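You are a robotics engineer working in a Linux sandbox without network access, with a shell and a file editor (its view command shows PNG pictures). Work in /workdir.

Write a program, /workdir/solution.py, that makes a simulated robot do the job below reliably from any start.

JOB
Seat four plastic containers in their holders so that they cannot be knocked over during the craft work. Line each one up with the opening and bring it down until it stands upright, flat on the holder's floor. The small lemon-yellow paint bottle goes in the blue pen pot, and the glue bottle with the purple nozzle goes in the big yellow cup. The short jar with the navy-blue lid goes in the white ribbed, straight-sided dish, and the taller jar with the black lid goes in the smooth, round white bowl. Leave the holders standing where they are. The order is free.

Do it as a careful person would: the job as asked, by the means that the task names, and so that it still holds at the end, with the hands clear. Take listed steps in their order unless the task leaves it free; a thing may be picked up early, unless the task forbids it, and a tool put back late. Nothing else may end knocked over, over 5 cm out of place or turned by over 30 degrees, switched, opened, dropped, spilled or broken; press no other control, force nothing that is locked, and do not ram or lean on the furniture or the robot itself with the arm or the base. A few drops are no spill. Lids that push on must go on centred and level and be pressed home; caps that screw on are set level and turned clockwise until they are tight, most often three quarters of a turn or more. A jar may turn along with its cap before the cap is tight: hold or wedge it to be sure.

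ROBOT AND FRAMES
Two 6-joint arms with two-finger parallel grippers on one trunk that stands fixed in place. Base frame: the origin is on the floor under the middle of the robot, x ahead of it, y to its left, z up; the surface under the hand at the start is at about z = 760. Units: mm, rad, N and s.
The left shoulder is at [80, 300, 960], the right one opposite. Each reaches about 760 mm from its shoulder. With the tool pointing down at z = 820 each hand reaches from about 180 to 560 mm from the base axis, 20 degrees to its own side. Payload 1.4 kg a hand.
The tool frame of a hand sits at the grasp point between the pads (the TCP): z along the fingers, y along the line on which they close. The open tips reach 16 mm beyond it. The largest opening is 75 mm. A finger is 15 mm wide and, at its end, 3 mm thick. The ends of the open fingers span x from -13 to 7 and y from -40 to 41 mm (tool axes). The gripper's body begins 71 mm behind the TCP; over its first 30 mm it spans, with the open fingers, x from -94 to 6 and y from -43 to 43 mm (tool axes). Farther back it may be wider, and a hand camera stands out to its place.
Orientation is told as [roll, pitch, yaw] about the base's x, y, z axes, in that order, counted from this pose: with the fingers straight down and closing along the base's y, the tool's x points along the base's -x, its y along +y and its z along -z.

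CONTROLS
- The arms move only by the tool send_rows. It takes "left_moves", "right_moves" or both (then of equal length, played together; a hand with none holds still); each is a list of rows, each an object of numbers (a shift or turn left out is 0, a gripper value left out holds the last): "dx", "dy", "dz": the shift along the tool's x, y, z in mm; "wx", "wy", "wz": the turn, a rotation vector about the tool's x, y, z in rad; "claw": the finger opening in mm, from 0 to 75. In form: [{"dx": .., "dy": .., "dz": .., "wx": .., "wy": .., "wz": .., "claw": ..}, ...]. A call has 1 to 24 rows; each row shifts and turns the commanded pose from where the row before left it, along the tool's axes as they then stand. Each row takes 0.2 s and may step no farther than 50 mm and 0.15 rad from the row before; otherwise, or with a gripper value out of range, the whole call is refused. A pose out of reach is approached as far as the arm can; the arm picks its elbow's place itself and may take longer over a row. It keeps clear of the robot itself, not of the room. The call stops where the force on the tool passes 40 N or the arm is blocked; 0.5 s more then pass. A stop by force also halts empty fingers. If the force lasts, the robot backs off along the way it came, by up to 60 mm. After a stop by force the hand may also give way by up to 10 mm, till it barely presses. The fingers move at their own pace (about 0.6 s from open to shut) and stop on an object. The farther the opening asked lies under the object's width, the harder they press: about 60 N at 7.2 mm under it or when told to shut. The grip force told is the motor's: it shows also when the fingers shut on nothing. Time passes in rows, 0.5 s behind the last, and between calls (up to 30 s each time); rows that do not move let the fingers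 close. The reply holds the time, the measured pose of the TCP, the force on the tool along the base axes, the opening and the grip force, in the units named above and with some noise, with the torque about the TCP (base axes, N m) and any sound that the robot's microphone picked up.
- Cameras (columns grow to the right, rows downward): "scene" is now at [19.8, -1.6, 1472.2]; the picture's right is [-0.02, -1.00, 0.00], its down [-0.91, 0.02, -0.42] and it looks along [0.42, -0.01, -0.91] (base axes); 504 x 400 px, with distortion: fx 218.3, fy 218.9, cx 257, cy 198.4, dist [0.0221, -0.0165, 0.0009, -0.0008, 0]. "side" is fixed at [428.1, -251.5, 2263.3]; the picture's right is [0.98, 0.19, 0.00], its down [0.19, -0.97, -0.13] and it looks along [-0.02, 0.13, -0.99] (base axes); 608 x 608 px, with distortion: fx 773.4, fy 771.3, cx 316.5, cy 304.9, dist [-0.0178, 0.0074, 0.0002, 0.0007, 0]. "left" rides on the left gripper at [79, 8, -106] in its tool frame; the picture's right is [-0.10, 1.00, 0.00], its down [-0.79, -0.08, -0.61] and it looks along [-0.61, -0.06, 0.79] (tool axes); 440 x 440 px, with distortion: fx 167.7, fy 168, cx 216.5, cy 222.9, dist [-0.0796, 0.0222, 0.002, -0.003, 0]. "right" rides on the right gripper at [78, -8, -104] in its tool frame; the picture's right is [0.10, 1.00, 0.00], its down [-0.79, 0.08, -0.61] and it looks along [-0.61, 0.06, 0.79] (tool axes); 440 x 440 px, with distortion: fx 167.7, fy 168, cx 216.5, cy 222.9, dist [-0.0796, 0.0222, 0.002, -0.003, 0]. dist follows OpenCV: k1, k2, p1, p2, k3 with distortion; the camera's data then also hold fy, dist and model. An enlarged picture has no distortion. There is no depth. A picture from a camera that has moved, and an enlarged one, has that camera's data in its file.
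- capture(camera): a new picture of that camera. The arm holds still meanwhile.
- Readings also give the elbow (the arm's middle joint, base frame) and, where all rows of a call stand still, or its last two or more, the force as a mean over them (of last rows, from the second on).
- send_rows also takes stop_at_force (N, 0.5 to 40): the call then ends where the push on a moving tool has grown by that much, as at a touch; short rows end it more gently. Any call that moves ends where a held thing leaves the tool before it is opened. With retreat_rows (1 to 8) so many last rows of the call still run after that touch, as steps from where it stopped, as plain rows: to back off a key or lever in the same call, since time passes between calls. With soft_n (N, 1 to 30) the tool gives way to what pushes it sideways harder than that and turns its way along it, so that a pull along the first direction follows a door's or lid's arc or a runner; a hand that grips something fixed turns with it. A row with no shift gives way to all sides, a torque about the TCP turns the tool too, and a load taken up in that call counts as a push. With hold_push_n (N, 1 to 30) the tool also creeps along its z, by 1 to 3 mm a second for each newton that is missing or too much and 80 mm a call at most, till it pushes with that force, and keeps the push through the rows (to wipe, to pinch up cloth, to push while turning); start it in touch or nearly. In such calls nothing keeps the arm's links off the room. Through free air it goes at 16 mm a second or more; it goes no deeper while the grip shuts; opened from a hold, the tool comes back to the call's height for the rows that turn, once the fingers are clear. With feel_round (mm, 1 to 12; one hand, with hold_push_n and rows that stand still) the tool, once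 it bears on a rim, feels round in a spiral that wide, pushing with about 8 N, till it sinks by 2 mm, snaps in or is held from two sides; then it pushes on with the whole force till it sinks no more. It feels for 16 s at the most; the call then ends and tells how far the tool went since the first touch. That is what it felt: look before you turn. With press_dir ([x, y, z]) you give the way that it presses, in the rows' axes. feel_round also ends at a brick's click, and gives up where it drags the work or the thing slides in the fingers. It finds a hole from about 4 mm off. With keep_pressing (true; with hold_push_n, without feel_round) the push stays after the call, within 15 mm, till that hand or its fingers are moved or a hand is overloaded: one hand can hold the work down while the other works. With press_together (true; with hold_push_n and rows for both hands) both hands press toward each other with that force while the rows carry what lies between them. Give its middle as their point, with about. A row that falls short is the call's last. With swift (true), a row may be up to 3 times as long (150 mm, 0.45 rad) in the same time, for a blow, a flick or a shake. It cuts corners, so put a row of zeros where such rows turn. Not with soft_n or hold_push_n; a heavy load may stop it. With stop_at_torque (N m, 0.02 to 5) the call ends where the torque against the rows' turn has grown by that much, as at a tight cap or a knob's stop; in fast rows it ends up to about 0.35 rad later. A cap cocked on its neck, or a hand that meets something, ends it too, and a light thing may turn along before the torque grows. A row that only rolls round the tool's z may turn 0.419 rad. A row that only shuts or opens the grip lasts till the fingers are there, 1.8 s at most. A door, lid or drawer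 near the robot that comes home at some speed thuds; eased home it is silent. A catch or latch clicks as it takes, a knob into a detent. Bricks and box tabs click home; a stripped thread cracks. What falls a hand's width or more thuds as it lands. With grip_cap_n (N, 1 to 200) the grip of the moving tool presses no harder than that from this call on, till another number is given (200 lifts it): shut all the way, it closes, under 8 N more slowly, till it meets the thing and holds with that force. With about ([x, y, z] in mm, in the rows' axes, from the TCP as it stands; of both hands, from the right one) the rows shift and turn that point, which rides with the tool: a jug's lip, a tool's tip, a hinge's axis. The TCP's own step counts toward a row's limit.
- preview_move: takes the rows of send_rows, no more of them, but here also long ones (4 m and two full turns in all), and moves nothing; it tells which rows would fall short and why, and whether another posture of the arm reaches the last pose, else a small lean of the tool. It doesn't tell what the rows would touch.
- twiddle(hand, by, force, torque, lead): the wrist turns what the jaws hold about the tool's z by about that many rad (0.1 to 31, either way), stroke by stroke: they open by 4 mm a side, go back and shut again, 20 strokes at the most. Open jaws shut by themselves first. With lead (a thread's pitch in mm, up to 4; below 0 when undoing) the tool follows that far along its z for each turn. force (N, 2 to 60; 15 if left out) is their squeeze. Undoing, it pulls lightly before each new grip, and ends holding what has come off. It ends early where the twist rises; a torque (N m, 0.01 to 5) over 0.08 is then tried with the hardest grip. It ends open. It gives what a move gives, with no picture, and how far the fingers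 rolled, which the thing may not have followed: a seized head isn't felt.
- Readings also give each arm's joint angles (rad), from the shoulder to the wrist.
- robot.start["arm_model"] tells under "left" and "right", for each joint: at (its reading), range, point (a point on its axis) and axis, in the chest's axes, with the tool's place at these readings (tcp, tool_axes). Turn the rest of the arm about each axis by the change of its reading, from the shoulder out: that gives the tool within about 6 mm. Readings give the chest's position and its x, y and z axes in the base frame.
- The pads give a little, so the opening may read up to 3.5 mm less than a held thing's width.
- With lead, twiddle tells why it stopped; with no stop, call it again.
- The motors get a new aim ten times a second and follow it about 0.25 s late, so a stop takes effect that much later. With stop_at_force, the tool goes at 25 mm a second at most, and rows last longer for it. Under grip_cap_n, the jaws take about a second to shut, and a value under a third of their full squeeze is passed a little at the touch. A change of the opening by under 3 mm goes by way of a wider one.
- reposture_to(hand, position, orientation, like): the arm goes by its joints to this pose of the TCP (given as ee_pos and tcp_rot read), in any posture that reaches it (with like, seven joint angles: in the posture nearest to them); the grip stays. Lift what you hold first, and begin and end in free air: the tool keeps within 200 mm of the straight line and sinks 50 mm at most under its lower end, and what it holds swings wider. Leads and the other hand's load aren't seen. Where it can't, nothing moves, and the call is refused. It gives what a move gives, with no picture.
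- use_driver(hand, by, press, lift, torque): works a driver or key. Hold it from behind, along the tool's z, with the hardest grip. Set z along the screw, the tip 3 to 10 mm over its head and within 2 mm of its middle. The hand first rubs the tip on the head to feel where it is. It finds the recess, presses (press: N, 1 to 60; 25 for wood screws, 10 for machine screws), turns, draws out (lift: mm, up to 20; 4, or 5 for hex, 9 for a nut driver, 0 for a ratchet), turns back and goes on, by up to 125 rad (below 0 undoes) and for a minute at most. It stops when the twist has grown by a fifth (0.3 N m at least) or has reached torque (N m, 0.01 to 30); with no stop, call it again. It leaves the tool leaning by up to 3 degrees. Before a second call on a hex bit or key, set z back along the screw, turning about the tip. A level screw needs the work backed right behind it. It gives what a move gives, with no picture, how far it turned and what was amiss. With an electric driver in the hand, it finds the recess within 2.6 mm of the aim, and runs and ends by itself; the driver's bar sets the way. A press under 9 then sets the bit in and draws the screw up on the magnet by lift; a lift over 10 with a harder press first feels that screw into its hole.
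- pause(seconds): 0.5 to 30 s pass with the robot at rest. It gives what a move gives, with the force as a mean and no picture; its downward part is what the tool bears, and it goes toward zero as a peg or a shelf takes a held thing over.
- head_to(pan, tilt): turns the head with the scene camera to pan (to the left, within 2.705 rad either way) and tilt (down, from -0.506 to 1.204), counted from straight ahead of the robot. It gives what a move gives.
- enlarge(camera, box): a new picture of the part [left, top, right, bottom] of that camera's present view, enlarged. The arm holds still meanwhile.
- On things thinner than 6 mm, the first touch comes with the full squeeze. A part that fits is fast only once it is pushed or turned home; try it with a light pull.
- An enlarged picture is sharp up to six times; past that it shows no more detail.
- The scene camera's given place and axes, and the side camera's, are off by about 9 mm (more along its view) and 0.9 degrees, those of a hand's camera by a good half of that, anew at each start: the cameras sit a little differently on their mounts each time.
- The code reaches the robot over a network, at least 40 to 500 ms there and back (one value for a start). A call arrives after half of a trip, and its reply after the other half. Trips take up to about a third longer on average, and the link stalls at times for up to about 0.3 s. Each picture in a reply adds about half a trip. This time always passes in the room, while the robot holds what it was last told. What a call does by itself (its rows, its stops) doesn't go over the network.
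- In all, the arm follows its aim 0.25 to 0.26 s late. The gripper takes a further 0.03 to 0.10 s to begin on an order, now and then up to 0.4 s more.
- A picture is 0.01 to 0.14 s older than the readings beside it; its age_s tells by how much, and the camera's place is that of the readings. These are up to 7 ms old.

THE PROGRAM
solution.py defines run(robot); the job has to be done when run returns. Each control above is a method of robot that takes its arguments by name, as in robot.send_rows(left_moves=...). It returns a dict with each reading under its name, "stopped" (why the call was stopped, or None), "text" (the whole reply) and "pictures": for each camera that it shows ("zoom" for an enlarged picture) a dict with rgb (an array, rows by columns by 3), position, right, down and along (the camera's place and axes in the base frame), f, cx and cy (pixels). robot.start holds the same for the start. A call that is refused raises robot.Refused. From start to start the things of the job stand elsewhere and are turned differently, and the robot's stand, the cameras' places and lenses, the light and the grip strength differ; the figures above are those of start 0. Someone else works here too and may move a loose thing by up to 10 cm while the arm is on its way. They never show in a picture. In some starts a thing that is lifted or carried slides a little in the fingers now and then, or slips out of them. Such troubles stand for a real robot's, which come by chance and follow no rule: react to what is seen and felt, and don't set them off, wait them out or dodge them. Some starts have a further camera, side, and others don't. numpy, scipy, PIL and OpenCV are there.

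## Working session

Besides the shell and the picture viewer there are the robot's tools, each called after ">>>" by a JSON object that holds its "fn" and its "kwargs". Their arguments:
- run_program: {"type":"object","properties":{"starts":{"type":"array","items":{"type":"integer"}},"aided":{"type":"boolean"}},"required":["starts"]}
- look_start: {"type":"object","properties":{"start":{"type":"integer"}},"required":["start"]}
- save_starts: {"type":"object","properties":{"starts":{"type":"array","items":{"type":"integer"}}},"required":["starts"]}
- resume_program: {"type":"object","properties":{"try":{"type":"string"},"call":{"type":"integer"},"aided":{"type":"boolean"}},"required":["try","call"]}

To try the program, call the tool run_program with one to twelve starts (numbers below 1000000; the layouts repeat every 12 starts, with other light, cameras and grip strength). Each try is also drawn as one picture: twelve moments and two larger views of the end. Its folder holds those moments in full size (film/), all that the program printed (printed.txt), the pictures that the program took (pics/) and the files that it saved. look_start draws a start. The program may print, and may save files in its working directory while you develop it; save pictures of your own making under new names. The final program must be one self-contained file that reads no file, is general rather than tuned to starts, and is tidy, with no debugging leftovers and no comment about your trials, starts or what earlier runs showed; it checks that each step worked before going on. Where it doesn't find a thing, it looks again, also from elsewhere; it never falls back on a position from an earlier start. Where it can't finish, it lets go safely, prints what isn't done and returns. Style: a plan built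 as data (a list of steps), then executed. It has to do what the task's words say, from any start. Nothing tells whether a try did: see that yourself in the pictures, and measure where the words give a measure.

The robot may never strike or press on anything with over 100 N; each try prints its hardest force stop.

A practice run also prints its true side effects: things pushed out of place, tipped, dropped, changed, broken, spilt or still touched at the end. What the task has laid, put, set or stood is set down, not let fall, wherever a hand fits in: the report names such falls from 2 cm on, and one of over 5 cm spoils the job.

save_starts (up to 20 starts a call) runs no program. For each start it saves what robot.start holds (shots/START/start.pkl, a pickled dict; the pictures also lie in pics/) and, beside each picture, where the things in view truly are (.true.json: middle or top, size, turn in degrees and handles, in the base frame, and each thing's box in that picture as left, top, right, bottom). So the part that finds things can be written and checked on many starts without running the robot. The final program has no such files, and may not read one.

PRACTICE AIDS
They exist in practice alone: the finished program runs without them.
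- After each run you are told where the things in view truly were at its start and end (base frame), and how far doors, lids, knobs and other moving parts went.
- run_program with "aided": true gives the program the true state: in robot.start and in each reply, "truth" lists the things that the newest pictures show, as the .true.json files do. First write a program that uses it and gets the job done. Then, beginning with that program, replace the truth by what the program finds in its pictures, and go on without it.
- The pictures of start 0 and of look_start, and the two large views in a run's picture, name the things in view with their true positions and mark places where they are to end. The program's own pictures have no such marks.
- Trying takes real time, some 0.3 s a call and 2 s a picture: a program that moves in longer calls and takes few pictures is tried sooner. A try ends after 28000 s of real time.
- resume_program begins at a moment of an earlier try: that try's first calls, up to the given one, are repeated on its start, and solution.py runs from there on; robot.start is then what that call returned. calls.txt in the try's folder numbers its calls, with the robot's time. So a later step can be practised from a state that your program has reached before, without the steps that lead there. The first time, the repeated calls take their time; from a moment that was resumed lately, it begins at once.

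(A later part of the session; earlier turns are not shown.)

```bash
cd /workdir/dev && wc -l p[0-9]*.py debug.py && cat mk.sh && cat p0_head.py p1_shapes.py p2_things.py
```

```text
   80 p0_head.py
  103 p1_shapes.py
   49 p2_things.py
  237 p3_vision.py
  124 p4_survey.py
  304 p5_arm.py
  123 p6_map.py
  229 p7_job.py
   52 debug.py
 1301 total
cd /workdir/dev; cat p[0-9]*.py debug.py > ../solution.py; python3 -m py_compile ../solution.py
"""Seat four containers in their holders.

The head camera maps the table. A hand then takes each container by its lid or cap,
with the tool leaning outward so that the hand's camera sees the work from the side.
Outline models of the things are fitted to that camera's pictures; they tell where the
hand truly is, how the container hangs in the fingers and where the holder stands.
Lengths are in mm, angles in rad, and poses are 4 x 4 matrices.
"""
from collections import Counter
from dataclasses import dataclass

import cv2
import numpy as np
from scipy.spatial.transform import Rotation

TABLE_Z = 760.0
UP = np.array([0.0, 0.0, 1.0])


# ---------------------------------------------------------------- poses

def pose(position=(0.0, 0.0, 0.0), axes=np.eye(3)):
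    result = np.eye(4)
    result[:3, :3], result[:3, 3] = axes, position
    return result


def turn(vector):
    return cv2.Rodrigues(np.array(vector, float))[0]


def turn_between(start, end):
    """The rotation vector, in the axes of start, that leads to the axes of end."""
    return Rotation.from_matrix(start[:3, :3].T @ end[:3, :3]).as_rotvec()


def nudge(step, pivot=(0.0, 0.0, 0.0)):
    """A shift by step[:3] with a turn by step[3:] about the pivot."""
    axes = turn(step[3:])
    return pose(np.add(step[:3], pivot) - axes @ pivot, axes)


def shifted(frame, by):
    return pose(by) @ frame


def inverse(frame):
    return pose(-frame[:3, :3].T @ frame[:3, 3], frame[:3, :3].T)


def apply(frame, points):
    return np.asarray(points) @ frame[:3, :3].T + frame[:3, 3]


def lean(frame):
    """The angle between a thing's axis and the vertical."""
    return float(np.arccos(np.clip(frame[2, 2], -1.0, 1.0)))


def apart(one, other):
    """The distance between two poses as seen from above."""
    return float(np.linalg.norm(one[:2, 3] - other[:2, 3]))


def unit(vectors):
    return vectors / (np.linalg.norm(vectors, axis=-1, keepdims=True) + 1e-12)


def along(corners, spacing):
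    """Evenly spaced points on a chain of straight lines, and the lines' directions there."""
    corners = np.asarray(corners, float)
    legs = np.diff(corners, axis=0)
    ends = np.r_[0.0, np.cumsum(np.linalg.norm(legs, axis=1))]
    count = max(2, int(ends[-1] / spacing))
    run = (np.arange(count) + 0.5) * ends[-1] / count
    leg = np.searchsorted(ends, run) - 1
    directions = unit(legs)[leg]
    return corners[leg] + directions * (run - ends[leg])[:, None], directions


# ---------------------------------------------------------------- the things

@dataclass(eq=False)
class Shape:
    """A thing's form about its own z axis, with the origin in the middle of its foot."""
    name: str
    outline: tuple          # (radius, height) up the outside
    rings: tuple            # (radius, height) of the circles that show as edges
    colours: tuple          # (colour, from height, to height)
    slimness: tuple = ((1.0, 0.0),)     # (depth / width, height), for an oval body
    squareness: float = 0.0     # how far an oval body's corners stand out from an ellipse
    bore: float = 0.0       # a holder's inner radius at the rim
    floor: float = 0.0      # the height at which a container stands in a holder
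    grip_height: float = 0.0
    grip_width: float = 0.0
    weight: float = 0.0     # N

    @property
    def height(self):
        return self.outline[-1][1]

    @property
    def radius(self):
        return max(radius for radius, _ in self.outline)

    @property
    def oval(self):
        return len(self.slimness) > 1

    def radius_at(self, z):
        radii, heights = zip(*self.outline)
        return np.interp(z, heights, radii)

    def slimness_at(self, z):
        ratios, heights = zip(*self.slimness)
        return np.interp(z, heights, ratios)

    def point(self, radius, z, angle):
        slimness = self.slimness_at(z)
        radius = radius * (1 + self.squareness * (1 - slimness) * np.sin(2 * angle) ** 2)
        return np.stack(np.broadcast_arrays(radius * np.cos(angle), radius * slimness * np.sin(angle), z), axis=-1)

    def edges(self, eye, spacing):
        """Points on the edges that are seen from the eye, and the edges' directions."""
        levels, slopes = along(self.outline, spacing)
        angles = np.linspace(0.0, 2 * np.pi, 73)
        skin = self.point(levels[:, :1], levels[:, 1:], angles)
        higher = levels + 0.01 * slopes
        upward = unit(self.point(higher[:, :1], higher[:, 1:], angles) - skin)
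        around = unit(self.point(levels[:, :1], levels[:, 1:], angles + 0.001) - skin)
        facing = np.sum(np.cross(around, upward) * (eye - skin), axis=-1)
        i, j = np.nonzero(facing[:, :-1] * facing[:, 1:] < 0)
        share = (facing[i, j] / (facing[i, j] - facing[i, j + 1]))[:, None]
        points = [skin[i, j] * (1 - share) + skin[i, j + 1] * share]
        directions = [upward[i, j] * (1 - share) + upward[i, j + 1] * share]
        for radius, z in self.rings:
            angles = np.linspace(0.0, 2 * np.pi, int(2 * np.pi * radius / spacing) + 2)[1:]
            points.append(self.point(radius, z, angles))
            directions.append(unit(self.point(radius, z, angles + 0.001) - points[-1]))
        points, directions = np.vstack(points), np.vstack(directions)
        seen = ~self.hides(points, eye, margin=-0.6)
        return points[seen], directions[seen]

    def patch(self, eye, low, high):
        """Points spread over the surface between two heights, as far as the eye sees it."""
        section = [(self.radius_at(z), z) for z in np.linspace(low, min(high, self.height), 8)]
        if high >= self.height:
            section.append((0.0, self.height))
        levels, _ = along(section, (high - low + self.radius) / 120)
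        points = self.point(levels[:, 0], levels[:, 1], 2.4 * np.arange(len(levels)))
        return points[~self.hides(points, eye, margin=-0.3)] * [0.92, 0.92, 1.0]

    def hides(self, points, eye, margin):
        """Which of the points this thing, grown by the margin, hides from the eye."""
        rays = unit(eye - points)
        middle, size = UP * self.height / 2, np.hypot(self.height / 2, self.radius) + 3.0
        nearest = np.sum((middle - points) * rays, axis=1)
        near = np.linalg.norm(points + rays * nearest[:, None] - middle, axis=1) < size
        near &= nearest > -size
        starts, rays, nearest = points[near], rays[near], nearest[near]
        first = np.maximum(nearest - size, 0.0)
        last = np.minimum(nearest + size, np.linalg.norm(eye - starts, axis=1))
        runs = first[:, None] + (last - first)[:, None] * np.linspace(0.1, 1.0, 40) ** 2
        x, y, z = np.moveaxis(starts[:, None] + rays[:, None] * runs[..., None], -1, 0)
        inside = np.hypot(x, y / self.slimness_at(z)) < self.radius_at(z) + margin
        inside &= (z > -margin) & (z < self.height + margin)
        blocked = inside.any(axis=1)
        if self.bore:
            rise = (self.height - starts[:, 2]) / np.maximum(rays[:, 2], 1e-6)
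            exits = np.linalg.norm((starts + rays * rise[:, None])[:, :2], axis=1)
            within = np.linalg.norm(starts[:, :2], axis=1) < self.radius_at(starts[:, 2]) - 1.0
            blocked &= ~(within & (exits < self.bore - margin))
        hidden = np.zeros(len(points), bool)
        hidden[near] = blocked
        return hidden

    def distance(self, points):
        """How far the points are from the thing's hull."""
        z = np.clip(points[..., 2], 0.0, self.height)
        outward = np.maximum(np.linalg.norm(points[..., :2], axis=-1) - self.radius_at(z), 0.0)
        return np.hypot(outward, points[..., 2] - z)


PAINT_BOTTLE = Shape(
    "lemon-yellow paint bottle",
    outline=((15.4, 0.0), (17.5, 3.4), (17.5, 67.8), (15.9, 73.6), (11.0, 78.4), (12.7, 79.8), (12.3, 96.0)),
    rings=((15.4, 0.0), (17.6, 19.7), (17.7, 61.2), (12.7, 79.8), (12.3, 96.0)),
    colours=(("white", 21, 57), ("yellow", 62, 76), ("white", 81, 96)),
    grip_height=89.0, grip_width=25.5, weight=1.0)
GLUE_BOTTLE = Shape(
    "glue bottle",
    outline=((32.5, 0.0), (33.8, 3.5), (33.6, 89.9), (31.8, 99.2), (24.5, 110.1), (14.4, 124.9), (14.0, 132.4), (14.4, 132.7), (14.3, 147.9), (7.3, 150.6), (3.2, 174.6)),
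    rings=((32.5, 0.0), (14.4, 132.7), (14.3, 147.9), (3.2, 174.6)),
    colours=(("white", 108, 130), ("purple", 136, 175)),
    slimness=((0.63, 100.0), (0.68, 113.0), (0.98, 126.0), (1.00, 134.0)),
    squareness=0.22, grip_height=143.0, grip_width=29.5, weight=3.1)
SHORT_JAR = Shape(
    "jar with the navy-blue lid",
    outline=((27.7, 0.0), (29.0, 2.3), (28.7, 34.7), (24.2, 46.2), (28.2, 46.6), (27.8, 59.0)),
    rings=((27.7, 0.0), (28.2, 46.6), (27.8, 59.0)),
    colours=(("white", 2, 40), ("navy", 49, 59)),
    grip_height=51.0, grip_width=57.0, weight=1.7)
TALL_JAR = Shape(
    "jar with the black lid",
    outline=((30.6, 0.0), (34.1, 5.0), (34.3, 66.2), (29.2, 78.5), (31.3, 79.2), (30.9, 91.1)),
    rings=((30.6, 0.0), (31.3, 79.2), (30.9, 91.1)),
    colours=(("white", 2, 70), ("black", 81, 91)),
    grip_height=85.0, grip_width=63.5, weight=2.9)
PEN_POT = Shape(
    "blue pen pot",
    outline=((38.1, 0.0), (38.7, 2.2), (38.7, 97.9)),
    rings=((38.1, 0.0), (38.7, 97.9), (36.8, 98.9)),
    colours=(("blue", 15, 98),), bore=36.8, floor=4.0)
YELLOW_CUP = Shape(
    "yellow cup",
    outline=((32.9, 0.0), (34.9, 34.2), (35.9, 36.3), (54.9, 148.3), (57.0, 149.5), (56.6, 150.9)),
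    rings=((32.9, 0.0), (35.9, 36.3), (57.0, 149.5), (52.6, 146.6)),
    colours=(("yellow", 5, 151),), bore=52.6, floor=36.0)
RIBBED_DISH = Shape(
    "ribbed dish",
    outline=((41.2, 0.0), (43.0, 4.5), (43.6, 37.8), (45.0, 41.4), (43.3, 45.3)),
    rings=((41.2, 0.0), (43.3, 45.3), (40.7, 47.2)),
    colours=(("white", 10, 46),), bore=40.7, floor=8.0)
ROUND_BOWL = Shape(
    "round bowl",
    outline=((23.0, 0.0), (25.4, 4.5), (37.8, 14.1), (47.7, 26.5), (53.5, 40.8), (54.1, 49.9)),
    rings=((54.1, 49.9), (51.8, 51.1), (22.7, 9.6)),
    colours=(("white", 30, 50),), bore=51.8, floor=14.0)
THINGS = (PAINT_BOTTLE, GLUE_BOTTLE, SHORT_JAR, TALL_JAR, PEN_POT, YELLOW_CUP, RIBBED_DISH, ROUND_BOWL)
HOLDER_OF = {GLUE_BOTTLE: YELLOW_CUP, PAINT_BOTTLE: PEN_POT, TALL_JAR: ROUND_BOWL, SHORT_JAR: RIBBED_DISH}
```

```bash
cd /workdir/dev && cat p3_vision.py p4_survey.py
```

```text
# ---------------------------------------------------------------- pictures

def ramp(values, zero, one):
    return np.clip((values - zero) / (one - zero), 0.0, 1.0)


def sample(image, pixels):
    """The image's values at a two-dimensional array of pixel positions."""
    return cv2.remap(image, pixels.astype(np.float32), None, cv2.INTER_LINEAR)


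def camera_pose(shot):
    axes = np.array([shot["right"], shot["down"], shot["along"]]).T
    return pose(shot["position"], Rotation.from_matrix(axes).as_matrix())


class Picture:
    """An undistorted picture with its maps of edges and colours."""
    WAYS = 8
    COLOURS = ("yellow", "blue", "purple", "navy", "black", "white")

    def __init__(self, shot):
        self.f, self.centre = shot["f"], np.array([shot["cx"], shot["cy"]])
        self.camera = camera_pose(shot)
        self.rgb = self.balanced(cv2.GaussianBlur(shot["rgb"].astype(np.float32), (0, 0), 0.8))
        self.slope_x = cv2.Sobel(self.rgb, -1, 1, 0, scale=1 / 8)
        self.slope_y = cv2.Sobel(self.rgb, -1, 0, 1, scale=1 / 8)
        self.grain = 0.008 + 2.5 * float(np.percentile(np.linalg.norm(self.slope_x, axis=2), 30))
        self.free = np.zeros(self.rgb.shape[:2], np.uint8)
        self.free[3:-3, 3:-3] = 1
        self.maps = {}

    @staticmethod
    def balanced(rgb):
        """The picture scaled so that the white table reads one in each channel."""
        pixels = rgb[::4, ::4].reshape(-1, 3) + 1.0
        white = np.ones(3, np.float32)
        for tint in (0.3, 0.12):
            relative = pixels / white
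            pale = pixels[relative.min(axis=1) > (1 - tint) * relative.max(axis=1)]
            if len(pale):
                brightness = pale.sum(axis=1)
                white = np.median(pale[brightness >= np.median(brightness)], axis=0)
        return rgb / white

    def project(self, points):
        return self.centre + self.f * points[..., :2] / np.maximum(points[..., 2:], 1.0)

    def index(self, points):
        """The rows and columns of points given in the camera's frame."""
        pixels = np.rint(self.project(points)).astype(int)
        rows, columns = self.free.shape
        return np.clip(pixels[..., 1], 0, rows - 1), np.clip(pixels[..., 0], 0, columns - 1)

    def shows(self, points):
        return (self.free[self.index(points)] > 0) & (points[..., 2] > 30.0)

    def normals(self, points, directions):
        tangents = unit(self.project(points + 0.1 * directions) - self.project(points))
        return tangents[:, ::-1] * [-1.0, 1.0]

    @staticmethod
    def contrast(slope_x, slope_y, normal_x, normal_y):
        """The strength of an edge with the given normal."""
        across = np.linalg.norm(slope_x * normal_x + slope_y * normal_y, axis=-1)
        lengthwise = np.linalg.norm(slope_y * normal_x - slope_x * normal_y, axis=-1)
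        return across, np.maximum(across - 1.5 * lengthwise, 0.0)

    def belief(self, contrast):
        return contrast ** 2 / (contrast ** 2 + self.grain ** 2)

    def colour_maps(self):
        red, green, blue = np.moveaxis(cv2.GaussianBlur(self.rgb, (0, 0), 1.0) + 0.02, -1, 0)
        most = np.maximum(np.maximum(red, green), blue)
        tint = 1 - np.minimum(np.minimum(red, green), blue) / most
        return [ramp(blue / green, 0.72, 0.55) * ramp(green / red, 0.55, 0.68) * ramp(green / red, 1.2, 1.05),
                ramp(red / blue, 0.75, 0.6) * ramp(green / red, 1.2, 1.4),
                ramp(green / blue, 0.75, 0.62) * ramp(green / red, 0.95, 0.82),
                ramp(green / blue, 0.92, 0.8) * ramp(abs(green / red - 1.1), 0.35, 0.2) * ramp(red, 0.6, 0.45),
                ramp(most, 0.5, 0.36) * ramp(tint, 0.3, 0.18),
                ramp(most, 0.28, 0.42) * ramp(tint, 0.26, 0.16)]

    def evidence(self, blur):
        """A stack of maps: one for each way that an edge may run, then one for each colour."""
        if not self.maps:
            angles = np.arange(self.WAYS, dtype=np.float32) * np.pi / self.WAYS
            edges = [self.belief(self.contrast(self.slope_x, self.slope_y, np.cos(a), np.sin(a))[1])
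                     for a in angles]
            self.maps[0] = np.array(edges + self.colour_maps(), np.float32) * self.free
        if blur not in self.maps:
            disc = cv2.getStructuringElement(cv2.MORPH_ELLIPSE, (blur | 1, blur | 1))
            layers = [cv2.dilate(layer, disc) for layer in self.maps[0][:self.WAYS]]
            clutter = cv2.GaussianBlur(np.mean(layers, axis=0), (0, 0), 2 + blur)
            layers = [layer - 0.6 * clutter for layer in layers] + list(self.maps[0][self.WAYS:])
            self.maps[blur] = np.array([cv2.GaussianBlur(layer, (0, 0), blur / 2) * self.free
                                        for layer in layers])
        return self.maps[blur]

    def nearest_edges(self, pixels, normals, reach):
        """How far along each normal the likeliest edge lies, and how clear it is."""
        steps = np.arange(-reach - 0.5, reach + 0.75, 0.5)
        line = pixels[:, None] + normals[:, None] * steps[:, None]
        beside = (normals[:, ::-1] * [-1.5, 1.5])[:, None]
        slopes = [sum(sample(slope, line + side * beside) for side in (-1, 0, 1)) / 3
                  for slope in (self.slope_x, self.slope_y)]
        strength, contrast = self.contrast(*slopes, normals[:, :1, None], normals[:, 1:, None])
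        before, here, after = strength[:, :-2], strength[:, 1:-1], strength[:, 2:]
        clear = self.belief(contrast[:, 1:-1]) * (here >= before) * (here > after)
        merit = clear * here ** 0.3 * np.exp(-(steps[1:-1] / reach) ** 2)
        best = np.arange(len(pixels)), merit.argmax(axis=1)
        bend = np.maximum(2 * here[best] - before[best] - after[best], 1e-6)
        fraction = np.clip((after[best] - before[best]) / (2 * bend), -0.5, 0.5)
        return steps[1:-1][best[1]] + 0.5 * fraction, clear[best]


# ---------------------------------------------------------------- fitting outlines
# A scene is a dict of shapes with their poses in a camera's frame.

FOUND = 0.42            # the least share of a thing's outline that must show for it to count as seen
EDGE_WEIGHT = 0.15      # low, because neighbouring edge points err together


def in_sight(picture, scene, shape, points, whole=False):
    """Which points of a shape are not behind another shape and, unless whole, in the picture."""
    points = apply(scene[shape], points)
    seen = picture.shows(points) | whole
    for other, frame in scene.items():
        if other is not shape and seen.any():
            back = inverse(frame)
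            seen[seen] = ~other.hides(apply(back, points[seen]), back[:3, 3], margin=1.5)
    return seen


def visible_edges(picture, scene, shape, pixels_apart, whole=False):
    eye = inverse(scene[shape])[:3, 3]
    spacing = pixels_apart * np.linalg.norm(eye - UP * shape.height / 2) / picture.f
    points, directions = shape.edges(eye, max(spacing, 1.0))
    seen = in_sight(picture, scene, shape, points, whole)
    return points[seen], directions[seen]


class Template:
    """What some shapes of a scene should look like: points, each with its map and weight."""

    def __init__(self, picture, scene, shapes, whole=False, colouring=0.15):
        self.picture = picture
        points, layers, weights = [np.zeros((0, 3))], [np.zeros(0, int)], [np.zeros(0)]
        for shape in shapes:
            frame = scene[shape]
            edge, directions = visible_edges(picture, scene, shape, 5, whole)
            edge = apply(frame, edge)
            normals = picture.normals(edge, directions @ frame[:3, :3].T)
            ways = np.rint(np.arctan2(normals[:, 1], normals[:, 0]) * picture.WAYS / np.pi)
            points.append(edge)
            layers.append(ways.astype(int) % picture.WAYS)
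            weights.append(np.ones(len(edge)))
            for colour, low, high in shape.colours:
                patch = shape.patch(inverse(frame)[:3, 3], low, high)[::2]
                patch = patch[in_sight(picture, scene, shape, patch, whole)]
                share = colouring * (0.3 if colour == "white" else 0.7) / len(shape.colours)
                points.append(apply(frame, patch))
                layers.append(np.full(len(patch), picture.WAYS + picture.COLOURS.index(colour)))
                weights.append(np.full(len(patch), share * len(edge) / max(len(patch), 10)))
        self.points, self.layers = np.vstack(points).astype(np.float32), np.concatenate(layers)
        self.weights = np.concatenate(weights) / (np.concatenate(weights).sum() + 1e-9)

    def scores(self, moves, blur):
        """How well the template matches after each move (poses in the camera's frame)."""
        moves = moves.astype(np.float32)
        points = self.points @ moves[:, :3, :3].transpose(0, 2, 1) + moves[:, None, :3, 3]
        return self.picture.evidence(blur)[(self.layers, *self.picture.index(points))] @ self.weights

    def search(self, about, spread):
        """The best matching step (see nudge) in the frame about, with the given spread."""
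        random = np.random.default_rng(0)
        steps = random.normal(size=(2000, 6)) * random.uniform(0.2, 1.4, (2000, 1))
        for blur, jitter in ((16, 0.35), (8, 0.25), (8, 0.15), (4, 0.1), (4, 0.06), (2, 0.03), (2, 0.0)):
            moves = np.tile(np.eye(4), (len(steps), 1, 1))
            moves[:, :3, :3] = Rotation.from_rotvec(steps[:, 3:] * spread[3:]).as_matrix()
            moves[:, :3, 3] = steps[:, :3] * spread[:3]
            scores = self.scores(about @ moves @ inverse(about), blur) - 0.002 * np.sum(steps ** 2, axis=1)
            best = steps[np.argsort(-scores)[:30]]
            scatter = random.normal(size=(600, 6)) * random.uniform(0.2, 1.4, (600, 1))
            steps = np.vstack([best, np.tile(best, (20, 1)) + jitter * scatter])
        return steps[0] * spread


@dataclass
class Fit:
    values: np.ndarray      # the fitted parameters
    support: dict           # for each shape in view, the share of its outline that was found


def fit(picture, scene_of, spread, start=None, shapes=None):
    """Adjust the parameters of scene_of, expected within spread of zero, to the picture's edges."""
    spread = np.asarray(spread, float)
    values = np.zeros(len(spread)) if start is None else np.asarray(start) / spread
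    for reach in (6, 4, 3, 2, 2):
        scene = scene_of(values * spread)
        varied = [scene_of((values + step) * spread) for step in 0.001 * np.eye(len(spread))]
        found = {}
        for shape in scene if shapes is None else shapes:
            frame = scene[shape]
            points, directions = visible_edges(picture, scene, shape, 3)
            if len(points) >= 15:
                pixels = picture.project(apply(frame, points))
                normals = picture.normals(apply(frame, points), directions @ frame[:3, :3].T)
                moved = np.array([picture.project(apply(other[shape], points)) for other in varied])
                rates = np.sum((moved - pixels) * normals, axis=-1).T / 0.001
                found[shape] = (rates, *picture.nearest_edges(pixels, normals, reach))
        if not found:
            return Fit(values * spread, {})
        rates, offsets, clear = (np.concatenate(part) for part in zip(*found.values()))
        step = np.zeros(len(spread))
        for _ in range(6):
            misses = (offsets - rates @ step) / (0.6 * reach)
            weighted = EDGE_WEIGHT * rates.T * clear / (1 + misses ** 2) ** 2
            stiffness = weighted @ rates + np.eye(len(spread))
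            step = np.linalg.solve(stiffness, weighted @ offsets - values)
        values = values + step
    support = {shape: float(np.mean(clear * np.exp(-(offsets - rates @ step) ** 2 / 2)))
               for shape, (rates, offsets, clear) in found.items()}
    return Fit(values * spread, support)


def track(picture, scene, shape, about, spread):
    """The pose of a thing that may have shifted by about spread in the frame about, or None."""
    def scene_of(step):
        return {**scene, shape: about @ nudge(step) @ inverse(about) @ scene[shape]}

    stayed = fit(picture, scene_of, spread / 6, shapes=[shape])
    moved = fit(picture, scene_of, spread, Template(picture, scene, [shape]).search(about, spread), [shape])
    result = moved if moved.support.get(shape, 0.0) > stayed.support.get(shape, 0.0) + 0.08 else stayed
    trace("  track", "slid" if result is moved else "stay", result.values[:3], np.degrees(result.values[3:]), result.support)
    return scene_of(result.values)[shape] if result.support.get(shape, 0.0) > FOUND else None


# ---------------------------------------------------------------- finding things on the table

WORK_AREA = ((300.0, 740.0), (-560.0, 580.0))


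def standing(x, y, heading=0.0):
    return pose((x, y, TABLE_Z), turn(UP * heading))


def slid(frame, x, y, heading):
    return nudge((x, y, 0.0, 0.0, 0.0, heading), frame[:3, 3]) @ frame


def without(places, *shapes):
    return {shape: frame for shape, frame in places.items() if shape not in shapes}


def seen_from(camera, places):
    back = inverse(camera)
    return {shape: back @ frame for shape, frame in places.items()}


def colour_match(picture, scene, shape):
    """How well the visible parts of a shape have their colours, from 0 to 1."""
    shares = []
    for colour, low, high in shape.colours:
        patch = shape.patch(inverse(scene[shape])[:3, 3], low, high)
        patch = apply(scene[shape], patch[in_sight(picture, scene, shape, patch)])
        if len(patch) >= 10:
            layer = picture.evidence(2)[picture.WAYS + picture.COLOURS.index(colour)]
            shares.append(float(layer[picture.index(patch)].mean()))
    return min(shares, default=0.0)


def scan(picture, camera, shape, others, area):
    """The poses on the table at which a thing best matches the picture, the best first."""
    cell, step = 100.0, 3.5
    offsets = np.arange(-cell / 2, cell / 2, step)
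    shifts = np.array([(x, y, 0.0) for x in offsets for y in offsets])
    moves = np.tile(np.eye(4), (len(shifts), 1, 1))
    moves[:, :3, 3] = shifts @ camera[:3, :3]
    matches = []
    for x in np.arange(*area[0], cell) + cell / 2:
        for y in np.arange(*area[1], cell) + cell / 2:
            frame = standing(x, y, 0.8)
            template = Template(picture, seen_from(camera, {shape: frame}), [shape], whole=True, colouring=1.0)
            scores = template.scores(moves, 4)
            for other, place in others.items():
                gaps = np.linalg.norm((frame[:3, 3] + shifts - place[:3, 3])[:, :2], axis=1)
                scores[gaps < 0.7 * (shape.radius + other.radius)] = 0.0
            matches.append((scores.max(), shifted(frame, shifts[scores.argmax()])))
    return [frame for _, frame in sorted(matches, key=lambda match: -match[0])[:4]]


def pin_down(picture, camera, shape, guess, others):
    """Fit a thing's place near a guess. Gives its pose and how well its outline and colours match."""
    def scene_of(step):
        return seen_from(camera, {**others, shape: slid(guess, *step)})

    result = fit(picture, scene_of, (6.0, 6.0, 0.3 if shape.oval else 1e-4), shapes=[shape])
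    return (slid(guess, *result.values), result.support.get(shape, 0.0),
            colour_match(picture, scene_of(result.values), shape))


def locate(picture, camera, shape, others, area, last_place=None):
    """The pose of a thing that is still at its last place or stands somewhere in the area, or None."""
    matches = [] if last_place is None else [pin_down(picture, camera, shape, last_place, others)]
    if matches and matches[0][1] > FOUND + 0.1:
        return matches[0][0]
    guesses = scan(picture, camera, shape, others, area)
    if shape.oval:
        guesses = [slid(guess, 0.0, 0.0, heading) for guess in guesses[:2] for heading in np.arange(6) * np.pi / 6]
    matches += [pin_down(picture, camera, shape, guess, others) for guess in guesses]
    merits = [support * (0.5 + colour) * (support > 0.75 * FOUND and colour > 0.3) for _, support, colour in matches]
    return matches[np.argmax(merits)][0] if max(merits) > 0.0 else None


def adjust(picture, camera_of, spread, start, places, play, in_hand=None):
    """Fit a camera's six parameters together with the things' places.

    Gives the parameters, the places and how much of each thing's outline was found.
    """
    def places_of(values):
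        return {shape: slid(places[shape], *step) for shape, step in zip(places, values[6:].reshape(-1, 3))}

    def scene_of(values):
        return {**seen_from(camera_of(values[:6]), places_of(values)), **(in_hand or {})}

    leeway = np.ravel([(play, play, 0.1 if shape.oval else 1e-4) for shape in places])
    result = fit(picture, scene_of, np.r_[spread, leeway], np.r_[start, 0 * leeway], list(places))
    return result.values[:6], places_of(result.values), result.support


def mosaic(shots):
    """One picture made of enlargements that a camera took from the same place."""
    f = min(shot["f"] for shot in shots)
    corners = np.array([(np.array(corner) - (shot["cx"], shot["cy"])) * f / shot["f"]
                        for shot in shots for corner in ((0, 0), shot["rgb"].shape[1::-1])])
    low, size = corners.min(axis=0), np.ptp(corners, axis=0).astype(int)
    grid = np.dstack(np.meshgrid(np.arange(size[0]), np.arange(size[1]))) + low
    total, weight = 0.0, 0.0
    for shot in shots:
        limits = np.array(shot["rgb"].shape[1::-1]) - 1
        pixels = grid * shot["f"] / f + (shot["cx"], shot["cy"])
        depth = np.minimum(pixels, limits - pixels)
        share = np.exp(np.clip(depth, -200.0, 30.0).sum(axis=2, keepdims=True) / 4)
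        total = total + share * sample(shot["rgb"].astype(np.float32), np.clip(pixels, 0, limits))
        weight = weight + share
    return {**shots[0], "rgb": total / weight, "f": f, "cx": -low[0], "cy": -low[1]}


def head_picture(robot, pan, tilt):
    """A sharp, wide picture from the head camera."""
    robot.head_to(pan=pan, tilt=tilt)
    lens = robot.start["pictures"]["scene"]
    limits = np.tile(lens["rgb"].shape[1::-1], 2)
    shots = []
    for middle in (-0.55, 0.0, 0.55):
        box = np.array([middle - 0.38, -0.32, middle + 0.38, 0.28]) * lens["f"] + [lens["cx"], lens["cy"]] * 2
        box = [int(edge) for edge in np.clip(box, 0, limits)]
        shots.append(robot.enlarge(camera="scene", box=box)["pictures"]["zoom"])
    return Picture(mosaic(shots))
```

```bash
cd /workdir/dev && cat p5_arm.py p6_map.py
```

```text
# ---------------------------------------------------------------- the arms

class Trouble(Exception):
    """A step did not work."""


WIDE_OPEN = 75.0
TOOL_DOWN = np.diag([-1.0, 1.0, -1.0])
HAND_VIEW = [80, 0, 360, 280]
PAD = np.array([0.0, 0.0, 7.0])     # where, in the tool frame, a container's axis passes the pads


class Fingers:
    """The outline of both fingers in the tool frame, as the hand's camera sees it."""
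    INNER = ((3.0, 0.0, 17.0), (-4.0, 0.0, 16.5), (-14.0, 0.0, 5.0), (-20.5, 0.0, -2.5), (-26.0, 0.4, -11.0),
             (-32.0, 0.8, -19.0), (-38.5, 1.3, -26.0))
    OUTER = ((7.0, 2.7, 15.5), (7.0, 5.4, 2.0), (7.0, 6.6, -6.0), (7.0, 10.7, -20.0), (7.0, 15.3, -31.0),
             (7.0, 23.0, -49.0))
    END = ((6.0, 0.0, 16.5), (7.0, 2.7, 15.5))
    ROOT = ((7.0, 25.0, -57.0), (7.0, 25.0, -70.0), (-47.0, 0.0, -70.0), (-47.0, 0.0, -33.0))
    height, colours = 0.0, ()

    def __init__(self, opening):
        self.opening = opening

    def both(self, points):
        return [(np.array(points) + [0.0, self.opening / 2, 0.0]) * [1, side, 1] for side in (-1, 1)]

    def edges(self, _eye, spacing):
        lines = [along(line, spacing) for part in (self.INNER, self.OUTER) for line in self.both(part)]
        lines += [along(line, 0.4) for line in self.both(self.END)]
        return tuple(np.vstack(part) for part in zip(*lines))

    def blank_out(self, picture, mount):
        for finger in self.both(self.INNER + self.OUTER + self.ROOT):
            hull = cv2.convexHull(picture.project(apply(inverse(mount), finger)).astype(np.int32))
            cv2.fillConvexPoly(picture.free, hull, 0)
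            cv2.polylines(picture.free, [hull], True, 0, 7)

    def balls(self):
        """Balls (x, y, z, radius) that enclose the fingers, the gripper, its camera and the wrist."""
        balls = [(86, 0, -113, 25), (55, 0, -120, 13), (30, 0, -125, 13), (5, 0, -130, 13),
                 (-44, 0, -130, 36), (-44, 0, -175, 48), (-44, 0, -235, 60)]
        for side in (-1, 1):
            balls += [(x, side * (self.opening / 2 + y), z, radius) for x, y, z, radius in
                      ((1, 4, 11, 6), (0, 7, -4, 8), (-2, 10, -22, 11), (-22, 10, -20, 11),
                       (-5, 15, -44, 16), (-10, 10, -65, 21), (-45, 10, -62, 21), (-75, 10, -68, 21))]
            balls += [(-15, side * 22, -88, 28), (-70, side * 22, -88, 30)]
        return np.array(balls, float)


def enclosing_balls(shape, frame):
    """Small balls (x, y, z, radius) all over a thing that has the given pose."""
    levels, _ = along(((0.0, 0.0),) + shape.outline, 12.0)
    angles = np.arange(12) * np.pi / 6
    points = [(radius * np.cos(a), radius * np.sin(a), z) for radius, z in levels for a in angles]
    return np.c_[apply(frame, points), np.full(len(points), 2.0)]


def clearance(tools, balls, places):
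    """For each tool pose, the least distance of the balls it carries from the table and the things."""
    tools = np.asarray(tools)
    centres = balls[:, :3] @ tools[:, :3, :3].transpose(0, 2, 1) + tools[:, None, :3, 3]
    gaps = [centres[..., 2] - TABLE_Z]
    gaps += [shape.distance(apply(inverse(frame), centres)) for shape, frame in places.items()]
    return (np.min(gaps, axis=0) - balls[:, 3]).min(axis=1)


class Arm:
    """One arm. Its methods take true tool poses; the readings differ from them by the slack."""
    UPPER_ARM, FOREARM, FOREARM_BEND, WRIST, SHOULDER_OFFSET = 264.0, 252.2, 0.2402, 74.0, 20.0
    WRIST_IN_TOOL = (-44.0, 0.0, -166.3)
    WRIST_RANGE = np.array([1.51, 1.3, 2.0])
    PLAY = np.array([0.0025, 0.011, 0.008, 0.008, 0.003, 0.003])     # the dead band that friction gives each joint
    STIFFNESS = np.array([80e3, 80e3, 80e3, 10e3, 10e3, 10e3])      # N mm / rad

    def __init__(self, robot, name):
        self.robot, self.name = robot, name
        self.state = robot.start
        first, second = np.array(self.state["arm_model"][name]["point"][:2]) + self.state["chest position"]
        self.base = np.array([first[0], first[1], second[2]])
        self.side = np.sign(self.base[1])
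        self.aim = self.reading()
        self.told_mount = inverse(self.aim) @ camera_pose(self.state["pictures"][name])
        self.mount = self.told_mount
        self.slack = np.zeros(6)
        self.droop = np.zeros(6)    # what the joints give beyond what the load explains
        self.last_look = None       # the reading at which the slack was last measured
        self.load, self.load_pose, self.held_at = None, None, 0.0

    # Where the hand is.

    def reading(self):
        axes = Rotation.from_euler("xyz", self.state[f"{self.name}_tcp_rot"]).as_matrix()
        return pose(self.state[f"{self.name}_ee_pos"], axes @ TOOL_DOWN)

    @staticmethod
    def with_slack(frame, slack):
        return pose(frame[:3, 3] + slack[:3], frame[:3, :3] @ turn(slack[3:]))

    def tool(self):
        return self.with_slack(self.reading(), self.slack)

    def doubt(self):
        """By about how much the slack may have changed since it was measured."""
        if self.last_look is None:
            return np.repeat([16.0, 0.06], 3)
        travel = np.linalg.norm((self.reading() - self.last_look)[:3, 3])
        change = self.angles(self.reading()) - self.angles(self.last_look)
        wrist_turn = np.linalg.norm([change[1:4].sum(), *change[4:]])
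        return np.repeat([min(2.0 + travel / 30, 8.0), 0.004 + travel / 1e5 + 0.03 * wrist_turn], 3)

    def camera(self):
        return self.tool() @ self.mount

    def load_place(self):
        return self.tool() @ self.load_pose

    def opening(self):
        return self.state[f"{self.name}_opening"]

    def force(self):
        return np.array(self.state[f"{self.name}_contact_force"])

    # Where it can go.

    def bearing(self, point):
        return np.arctan2(point[1] - self.base[1], point[0] - self.base[0])

    def leaning(self, point, tilt, swing=0.0):
        """The tool at a point, leaning outward by tilt and swung off the arm's plane by swing."""
        return pose(point, turn(UP * (self.bearing(point) + swing)) @ turn((0, -tilt, 0)) @ TOOL_DOWN)

    def parked(self, bearing=1.1, tilt=0.6):
        return self.leaning(self.base + turn(UP * bearing * self.side) @ (260.0, 0.0, 80.0), tilt)

    def solve(self, frame):
        """The joint angles that give a reading, and the span from the shoulder to the wrist."""
        wrist = apply(frame, self.WRIST_IN_TOOL)
        bearing = self.bearing(wrist)
        plane = turn(UP * bearing).T
        axes, wrist = plane @ frame[:3, :3], plane @ (wrist - self.base)
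        ahead = unit(axes[::2, 2])
        x, z = wrist[::2] - self.WRIST * ahead - (self.SHOULDER_OFFSET, 0.0)
        span = np.hypot(x, z)
        upper, lower = (np.arccos(min((span ** 2 + near ** 2 - far ** 2) / (2 * span * near), 1.0))
                        for near, far in ((self.UPPER_ARM, self.FOREARM), (self.FOREARM, self.UPPER_ARM)))
        pitch = np.arctan2(z, x) - lower - self.FOREARM_BEND - np.arctan2(ahead[1], ahead[0])
        across = (ahead[1], -ahead[0]) @ axes[::2]
        return np.array([bearing, -np.arctan2(z, x) - upper, upper + lower, pitch,
                         np.arcsin(axes[1, 2]), np.arctan2(-across[1], across[0])]), span

    def angles(self, frame):
        return self.solve(frame)[0]

    def frame_at(self, angles):
        """The reading that belongs to the joint angles."""
        frame = pose(self.base)
        lengths = (0.0, self.SHOULDER_OFFSET, self.UPPER_ARM, self.FOREARM, self.WRIST, 0.0)
        bends = (0.0, 0.0, 0.0, self.FOREARM_BEND, 0.0, 0.0)
        for length, axis, angle in zip(lengths, np.eye(3)[[2, 1, 1, 1, 2, 0]], angles + bends):
            frame = frame @ pose((length, 0.0, 0.0), turn(axis * angle))
        return frame @ pose(axes=turn((0.0, np.pi / 2, 0.0))) @ inverse(pose(self.WRIST_IN_TOOL))

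    def spare_reach(self, tool):
        """About how many mm the pose lies within the arm's reach; negative beyond it."""
        frame = self.with_slack(tool, -self.slack)
        angles, span = self.solve(frame)
        outward = np.linalg.norm((apply(frame, self.WRIST_IN_TOOL) - self.base)[:2])
        return min(self.UPPER_ARM + self.FOREARM - 5.0 - span, span - 120.0, outward - 80.0,
                   200 * min(self.WRIST_RANGE - abs(angles[3:])))

    def sweep(self, start, end, stride):
        """Poses from start to end, at most stride apart, on an arc about the shoulder."""
        bearings = np.array([self.bearing(start[:3, 3]), self.bearing(end[:3, 3])])
        first, last = (inverse(pose(self.base, turn(UP * bearing))) @ frame
                       for bearing, frame in zip(bearings, (start, end)))
        shift, twist, arc = last[:3, 3] - first[:3, 3], turn_between(first, last), np.diff(bearings)[0]
        length = max(np.hypot(np.linalg.norm(shift), arc * max(first[0, 3], last[0, 3])),
                     300.0 * (np.linalg.norm(twist) + abs(arc)))
        count = int(length / stride) + 1
        return [pose(self.base, turn(UP * (bearings[0] + arc * share)))
                @ pose(first[:3, 3] + shift * share, first[:3, :3] @ turn(twist * share))
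                for share in np.arange(1, count + 1) / count]

    def path(self, stations, stride):
        return [frame for start, end in zip(stations, stations[1:]) for frame in self.sweep(start, end, stride)]

    def balls(self):
        balls = Fingers(self.opening()).balls()
        return np.vstack([balls, enclosing_balls(self.load, self.load_pose)]) if self.load else balls

    def drawn_in(self, frame, by):
        return shifted(frame, -by * unit((frame[:3, 3] - self.base) * [1, 1, 0]))

    def route(self, goal, places):
        """Stations on a short way to the goal that stays in reach and clear of the things."""
        start, balls = self.tool(), self.balls()
        least = min(10.0, clearance([start, goal], balls, places).min() - 3.0)
        least_reach = min(0.0, self.spare_reach(start) - 1.0)
        best = (np.inf, None)
        for level in max(start[2, 3], goal[2, 3]) + np.arange(0.0, 200.0, 20.0):
            for slant, detour in ((0.0, 0.0), (0.8, 0.0), (0.0, 90.0), (0.8, 90.0), (0.0, 170.0)):
                out, back = (self.drawn_in(shifted(frame, UP * (level - frame[2, 3])), slant * (level - frame[2, 3]))
                             for frame in (start, goal))
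                crossing = self.sweep(out, back, 15.0)
                stations = [out, self.drawn_in(crossing[len(crossing) // 2], detour), back, goal]
                frames = np.array(self.path([start] + stations, 15.0))
                gaps = clearance(frames, balls, places)
                cost = len(frames) + np.sum(np.maximum(28.0 - gaps, 0.0) ** 2) / 40
                if cost < best[0] and gaps.min() >= least and min(map(self.spare_reach, frames)) >= least_reach:
                    best = (cost, stations)
        if best[1] is None:
            raise Trouble(f"the {self.name} hand has no clear way")
        return best[1]

    # Moving.

    def sag(self, angles, weight):
        """How far the joints give under a weight in the hand."""
        levers = [(self.frame_at(angles + step) - self.frame_at(angles))[2, 3] / 0.001 for step in 0.001 * np.eye(6)]
        return -weight * np.array(levers) / self.STIFFNESS

    def send(self, rows, **options):
        self.state = self.robot.send_rows(**{f"{self.name}_moves": rows}, **options)
        stopped = self.state["stopped"]
        if stopped or f"{self.name} hand out of reach" in self.state["text"]:
            self.aim = self.reading()
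        if self.load and self.opening() < self.held_at / 2:
            lost, self.load = self.load, None
            raise Trouble(f"the {lost.name} slipped out of the fingers")
        if stopped:
            raise Trouble(f"the {self.name} hand was stopped: {stopped}")

    def command(self, aims, stride, **options):
        """Lead the commanded pose through the aims."""
        frames = [self.aim] + self.path([self.aim] + aims, stride)
        for first in range(0, len(frames) - 1, 24):
            rows = []
            for start, end in zip(frames[first:first + 24], frames[first + 1:]):
                step = np.r_[(inverse(start) @ end)[:3, 3], turn_between(start, end)]
                rows.append(dict(zip(("dx", "dy", "dz", "wx", "wy", "wz"), map(float, step))))
                self.aim = end
            self.send(rows, **options)

    def posture(self, tool):
        return self.angles(self.with_slack(tool, -self.slack))

    def give(self, angles):
        return self.sag(angles, self.load.weight if self.load else 0.0) + self.droop

    def follow(self, stations):
        """Move through free air."""
        self.command([self.frame_at(angles - self.give(angles)) for angles in map(self.posture, stations)],
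                     20.0 if self.load else 35.0)

    def edge_to(self, goal):
        """A short, slow move that allows for the joints' friction and for the load."""
        start, end = self.angles(self.reading()), self.posture(goal)
        lead = self.PLAY * np.clip((end - start) / 0.003, -1.0, 1.0)
        self.command([self.frame_at(angles + lead - self.give(angles)) for angles in (start, end)],
                     6.0, stop_at_force=20.0)

    def bear_down(self, force):
        """Stay in place, leave the load's weight to what it stands on and add the force."""
        angles = self.angles(self.reading())
        self.command([self.frame_at(angles + self.sag(angles, force))], 4.0)

    def miss(self, goal):
        """How far the pads, or the foot of what they hold, are from where the goal would put them."""
        point = self.load_pose[:3, 3] if self.load else PAD
        return float(np.linalg.norm((apply(self.tool(), point) - apply(goal, point)) * [1.0, 1.0, 0.5]))

    def settle_at(self, goal, tolerance):
        for _ in range(4):
            self.edge_to(goal)
            error = self.angles(self.reading()) - self.posture(goal)
            self.droop = np.clip(0.9 * self.droop + 0.35 * error, -0.012, 0.012)
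            trace("   edge", (self.tool() - goal)[:3, 3], np.degrees(turn_between(goal, self.tool())), self.miss(goal), error * 1000)
            if self.miss(goal) < tolerance:
                break

    def set_fingers(self, opening):
        self.send([{"claw": float(min(opening, WIDE_OPEN))}, {}])

    # Its camera.

    def picture(self, box=None):
        return Picture(self.robot.enlarge(camera=self.name, box=box or HAND_VIEW)["pictures"]["zoom"])

    def find_mount(self):
        """Measure where the camera sits on the hand, from the open fingers in its picture."""
        picture, fingers = self.picture([120, 130, 320, 330]), Fingers(self.opening())
        camera = inverse(self.told_mount)
        spread = np.array([4.0, 4.0, 4.0, 0.006, 0.006, 0.006])
        start = Template(picture, {fingers: camera}, [fingers]).search(np.eye(4), spread)
        result = fit(picture, lambda step: {fingers: nudge(step) @ camera}, spread, start)
        trace("mount", self.name, result.values[:3], np.degrees(result.values[3:]), result.support.get(fingers))
        if result.support.get(fingers, 0.0) < 0.5:
            return False
        self.mount = inverse(nudge(result.values) @ camera)
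        return True


# ---------------------------------------------------------------- what is known of the table

HEAD_VIEWS = ((0.0, 0.95), (0.35, 1.0), (-0.35, 1.0))


class Table:
    """The places of the things, kept up to date from the cameras."""

    def __init__(self, robot):
        self.robot = robot
        self.places = {}
        self.head_error = np.zeros(6)

    def in_holder(self, container):
        holder = HOLDER_OF[container]
        return (container in self.places and holder in self.places
                and apart(self.places[container], self.places[holder]) < 0.8 * holder.bore)

    def move(self, shape, frame):
        """Note a thing's new place; what stands in it goes along."""
        for container, holder in HOLDER_OF.items():
            if holder is shape and self.in_holder(container):
                self.places[container] = shifted(self.places[container], (frame - self.places[holder])[:3, 3])
        self.places[shape] = frame

    def survey_from(self, pan, tilt, shapes):
        """Look for the shapes with the head camera. Gives those that were found."""
        picture = head_picture(self.robot, pan, tilt)
        spread = np.array([0.01, 0.01, 15.0, 0.02, 0.02, 1e-5])

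        def camera_of(change):
            return nudge(self.head_error + change, picture.camera[:3, 3]) @ picture.camera

        found = {}
        for _ in range(2):
            for shape in shapes:
                if shape not in found:
                    frame = locate(picture, camera_of(0.0), shape, found, WORK_AREA, self.places.get(shape))
                    if frame is not None:
                        found[shape] = frame
            change, found, support = adjust(picture, camera_of, spread, np.zeros(6), found, 30.0)
            trace_fit(picture, seen_from(camera_of(change), found), support)
            self.head_error = self.head_error + change
            found = {shape: frame for shape, frame in found.items() if support.get(shape, 0.0) > FOUND}
            for shape, frame in found.items():
                self.move(shape, frame)
            self.places.update(found)
            trace("survey", self.head_error[2], np.degrees(self.head_error[3:5]), support)
            if len(found) == len(shapes):
                break
        trace("  at", {s: f[:2, 3] for s, f in found.items()})
        return set(found)

    def survey(self, held=None):
        """Map the table with the head camera. Gives the things that it did not find."""
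        shapes = sorted(set(THINGS) - {held}, key=lambda shape: -shape.height * shape.radius)
        missing = set(shapes)
        for pan, tilt in HEAD_VIEWS:
            missing -= self.survey_from(pan, tilt, shapes)
            if all(shape in HOLDER_OF and self.in_holder(shape) for shape in missing):
                break
        return missing

    def see_load(self, arm, picture):
        """Measure how the held container sits in the fingers."""
        tool = inverse(arm.mount)
        scene = {**seen_from(arm.camera(), self.places), arm.load: tool @ arm.load_pose}
        frame = track(picture, scene, arm.load, tool, np.array([6.0, 2.0, 6.0, 0.05, 0.12, 0.05]))
        if frame is None:
            raise Trouble(f"the {arm.load.name} is not seen in the hand")
        arm.load_pose = arm.mount @ frame

    def see_things(self, arm, picture):
        """Measure the hand's true pose from the things in view. Gives how well each one showed."""
        reading = picture.camera @ inverse(arm.told_mount)
        tool = arm.with_slack(reading, arm.slack)
        in_hand = {arm.load: inverse(arm.mount) @ arm.load_pose} if arm.load else {}
        spread = arm.doubt()

        def camera_of(change):
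            return arm.with_slack(reading, arm.slack + change) @ arm.mount

        template = Template(picture, {**seen_from(camera_of(0.0), self.places), **in_hand}, self.places)
        step = template.search(inverse(arm.mount), spread)
        results = [adjust(picture, camera_of, spread, start, self.places, 1.5, in_hand)
                   for start in (np.zeros(6), -np.r_[tool[:3, :3] @ step[:3], step[3:]])]
        change, places, support = max(results, key=lambda result: sum(share ** 2 for share in result[2].values())
                                      - 0.005 * np.sum((result[0] / spread) ** 2))
        trace("  table", arm.slack[:3] + change[:3], np.degrees(arm.slack[3:] + change[3:]), support)
        trace_fit(picture, {**seen_from(camera_of(change), places), **in_hand}, {**support, **{s: 1.0 for s in in_hand}}, arm.load)
        seen = [shape for shape in support if support[shape] > FOUND]
        if not seen or np.any(abs(change) > 5 * spread):
            return dict.fromkeys(support, 0.0)
        arm.slack, arm.last_look = arm.slack + change, reading
        self.places.update({shape: places[shape] for shape in seen})
        return support

    def look(self, arm, wanted=None):
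        """Take a picture from a hand and bring what is known up to date; the wanted thing must show."""
        picture = arm.picture()
        Fingers(arm.opening()).blank_out(picture, arm.mount)
        if arm.load:
            self.see_load(arm, picture)
        support = self.see_things(arm, picture)
        astray = [shape for shape, frame in self.places.items()
                  if support.get(shape, float(shape is not wanted)) <= FOUND and apart(frame, arm.tool()) < 220.0
                  and not (shape in HOLDER_OF and self.in_holder(shape))]
        for shape in astray:
            area = [(middle - 150.0, middle + 150.0) for middle in self.places[shape][:2, 3]]
            frame = locate(picture, arm.camera(), shape, without(self.places, *astray), area)
            trace("  relocated", shape, None if frame is None else frame[:3, 3])
            if frame is not None:
                last_place = self.places[shape]
                self.move(shape, frame)
                support = self.see_things(arm, picture)
                if support.get(shape, 0.0) <= FOUND + 0.1:
                    self.move(shape, last_place)
                    support[shape] = 0.0
        if wanted and support.get(wanted, 0.0) <= FOUND:
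            raise Trouble(f"the {wanted.name} is not where it was")
        return picture
```

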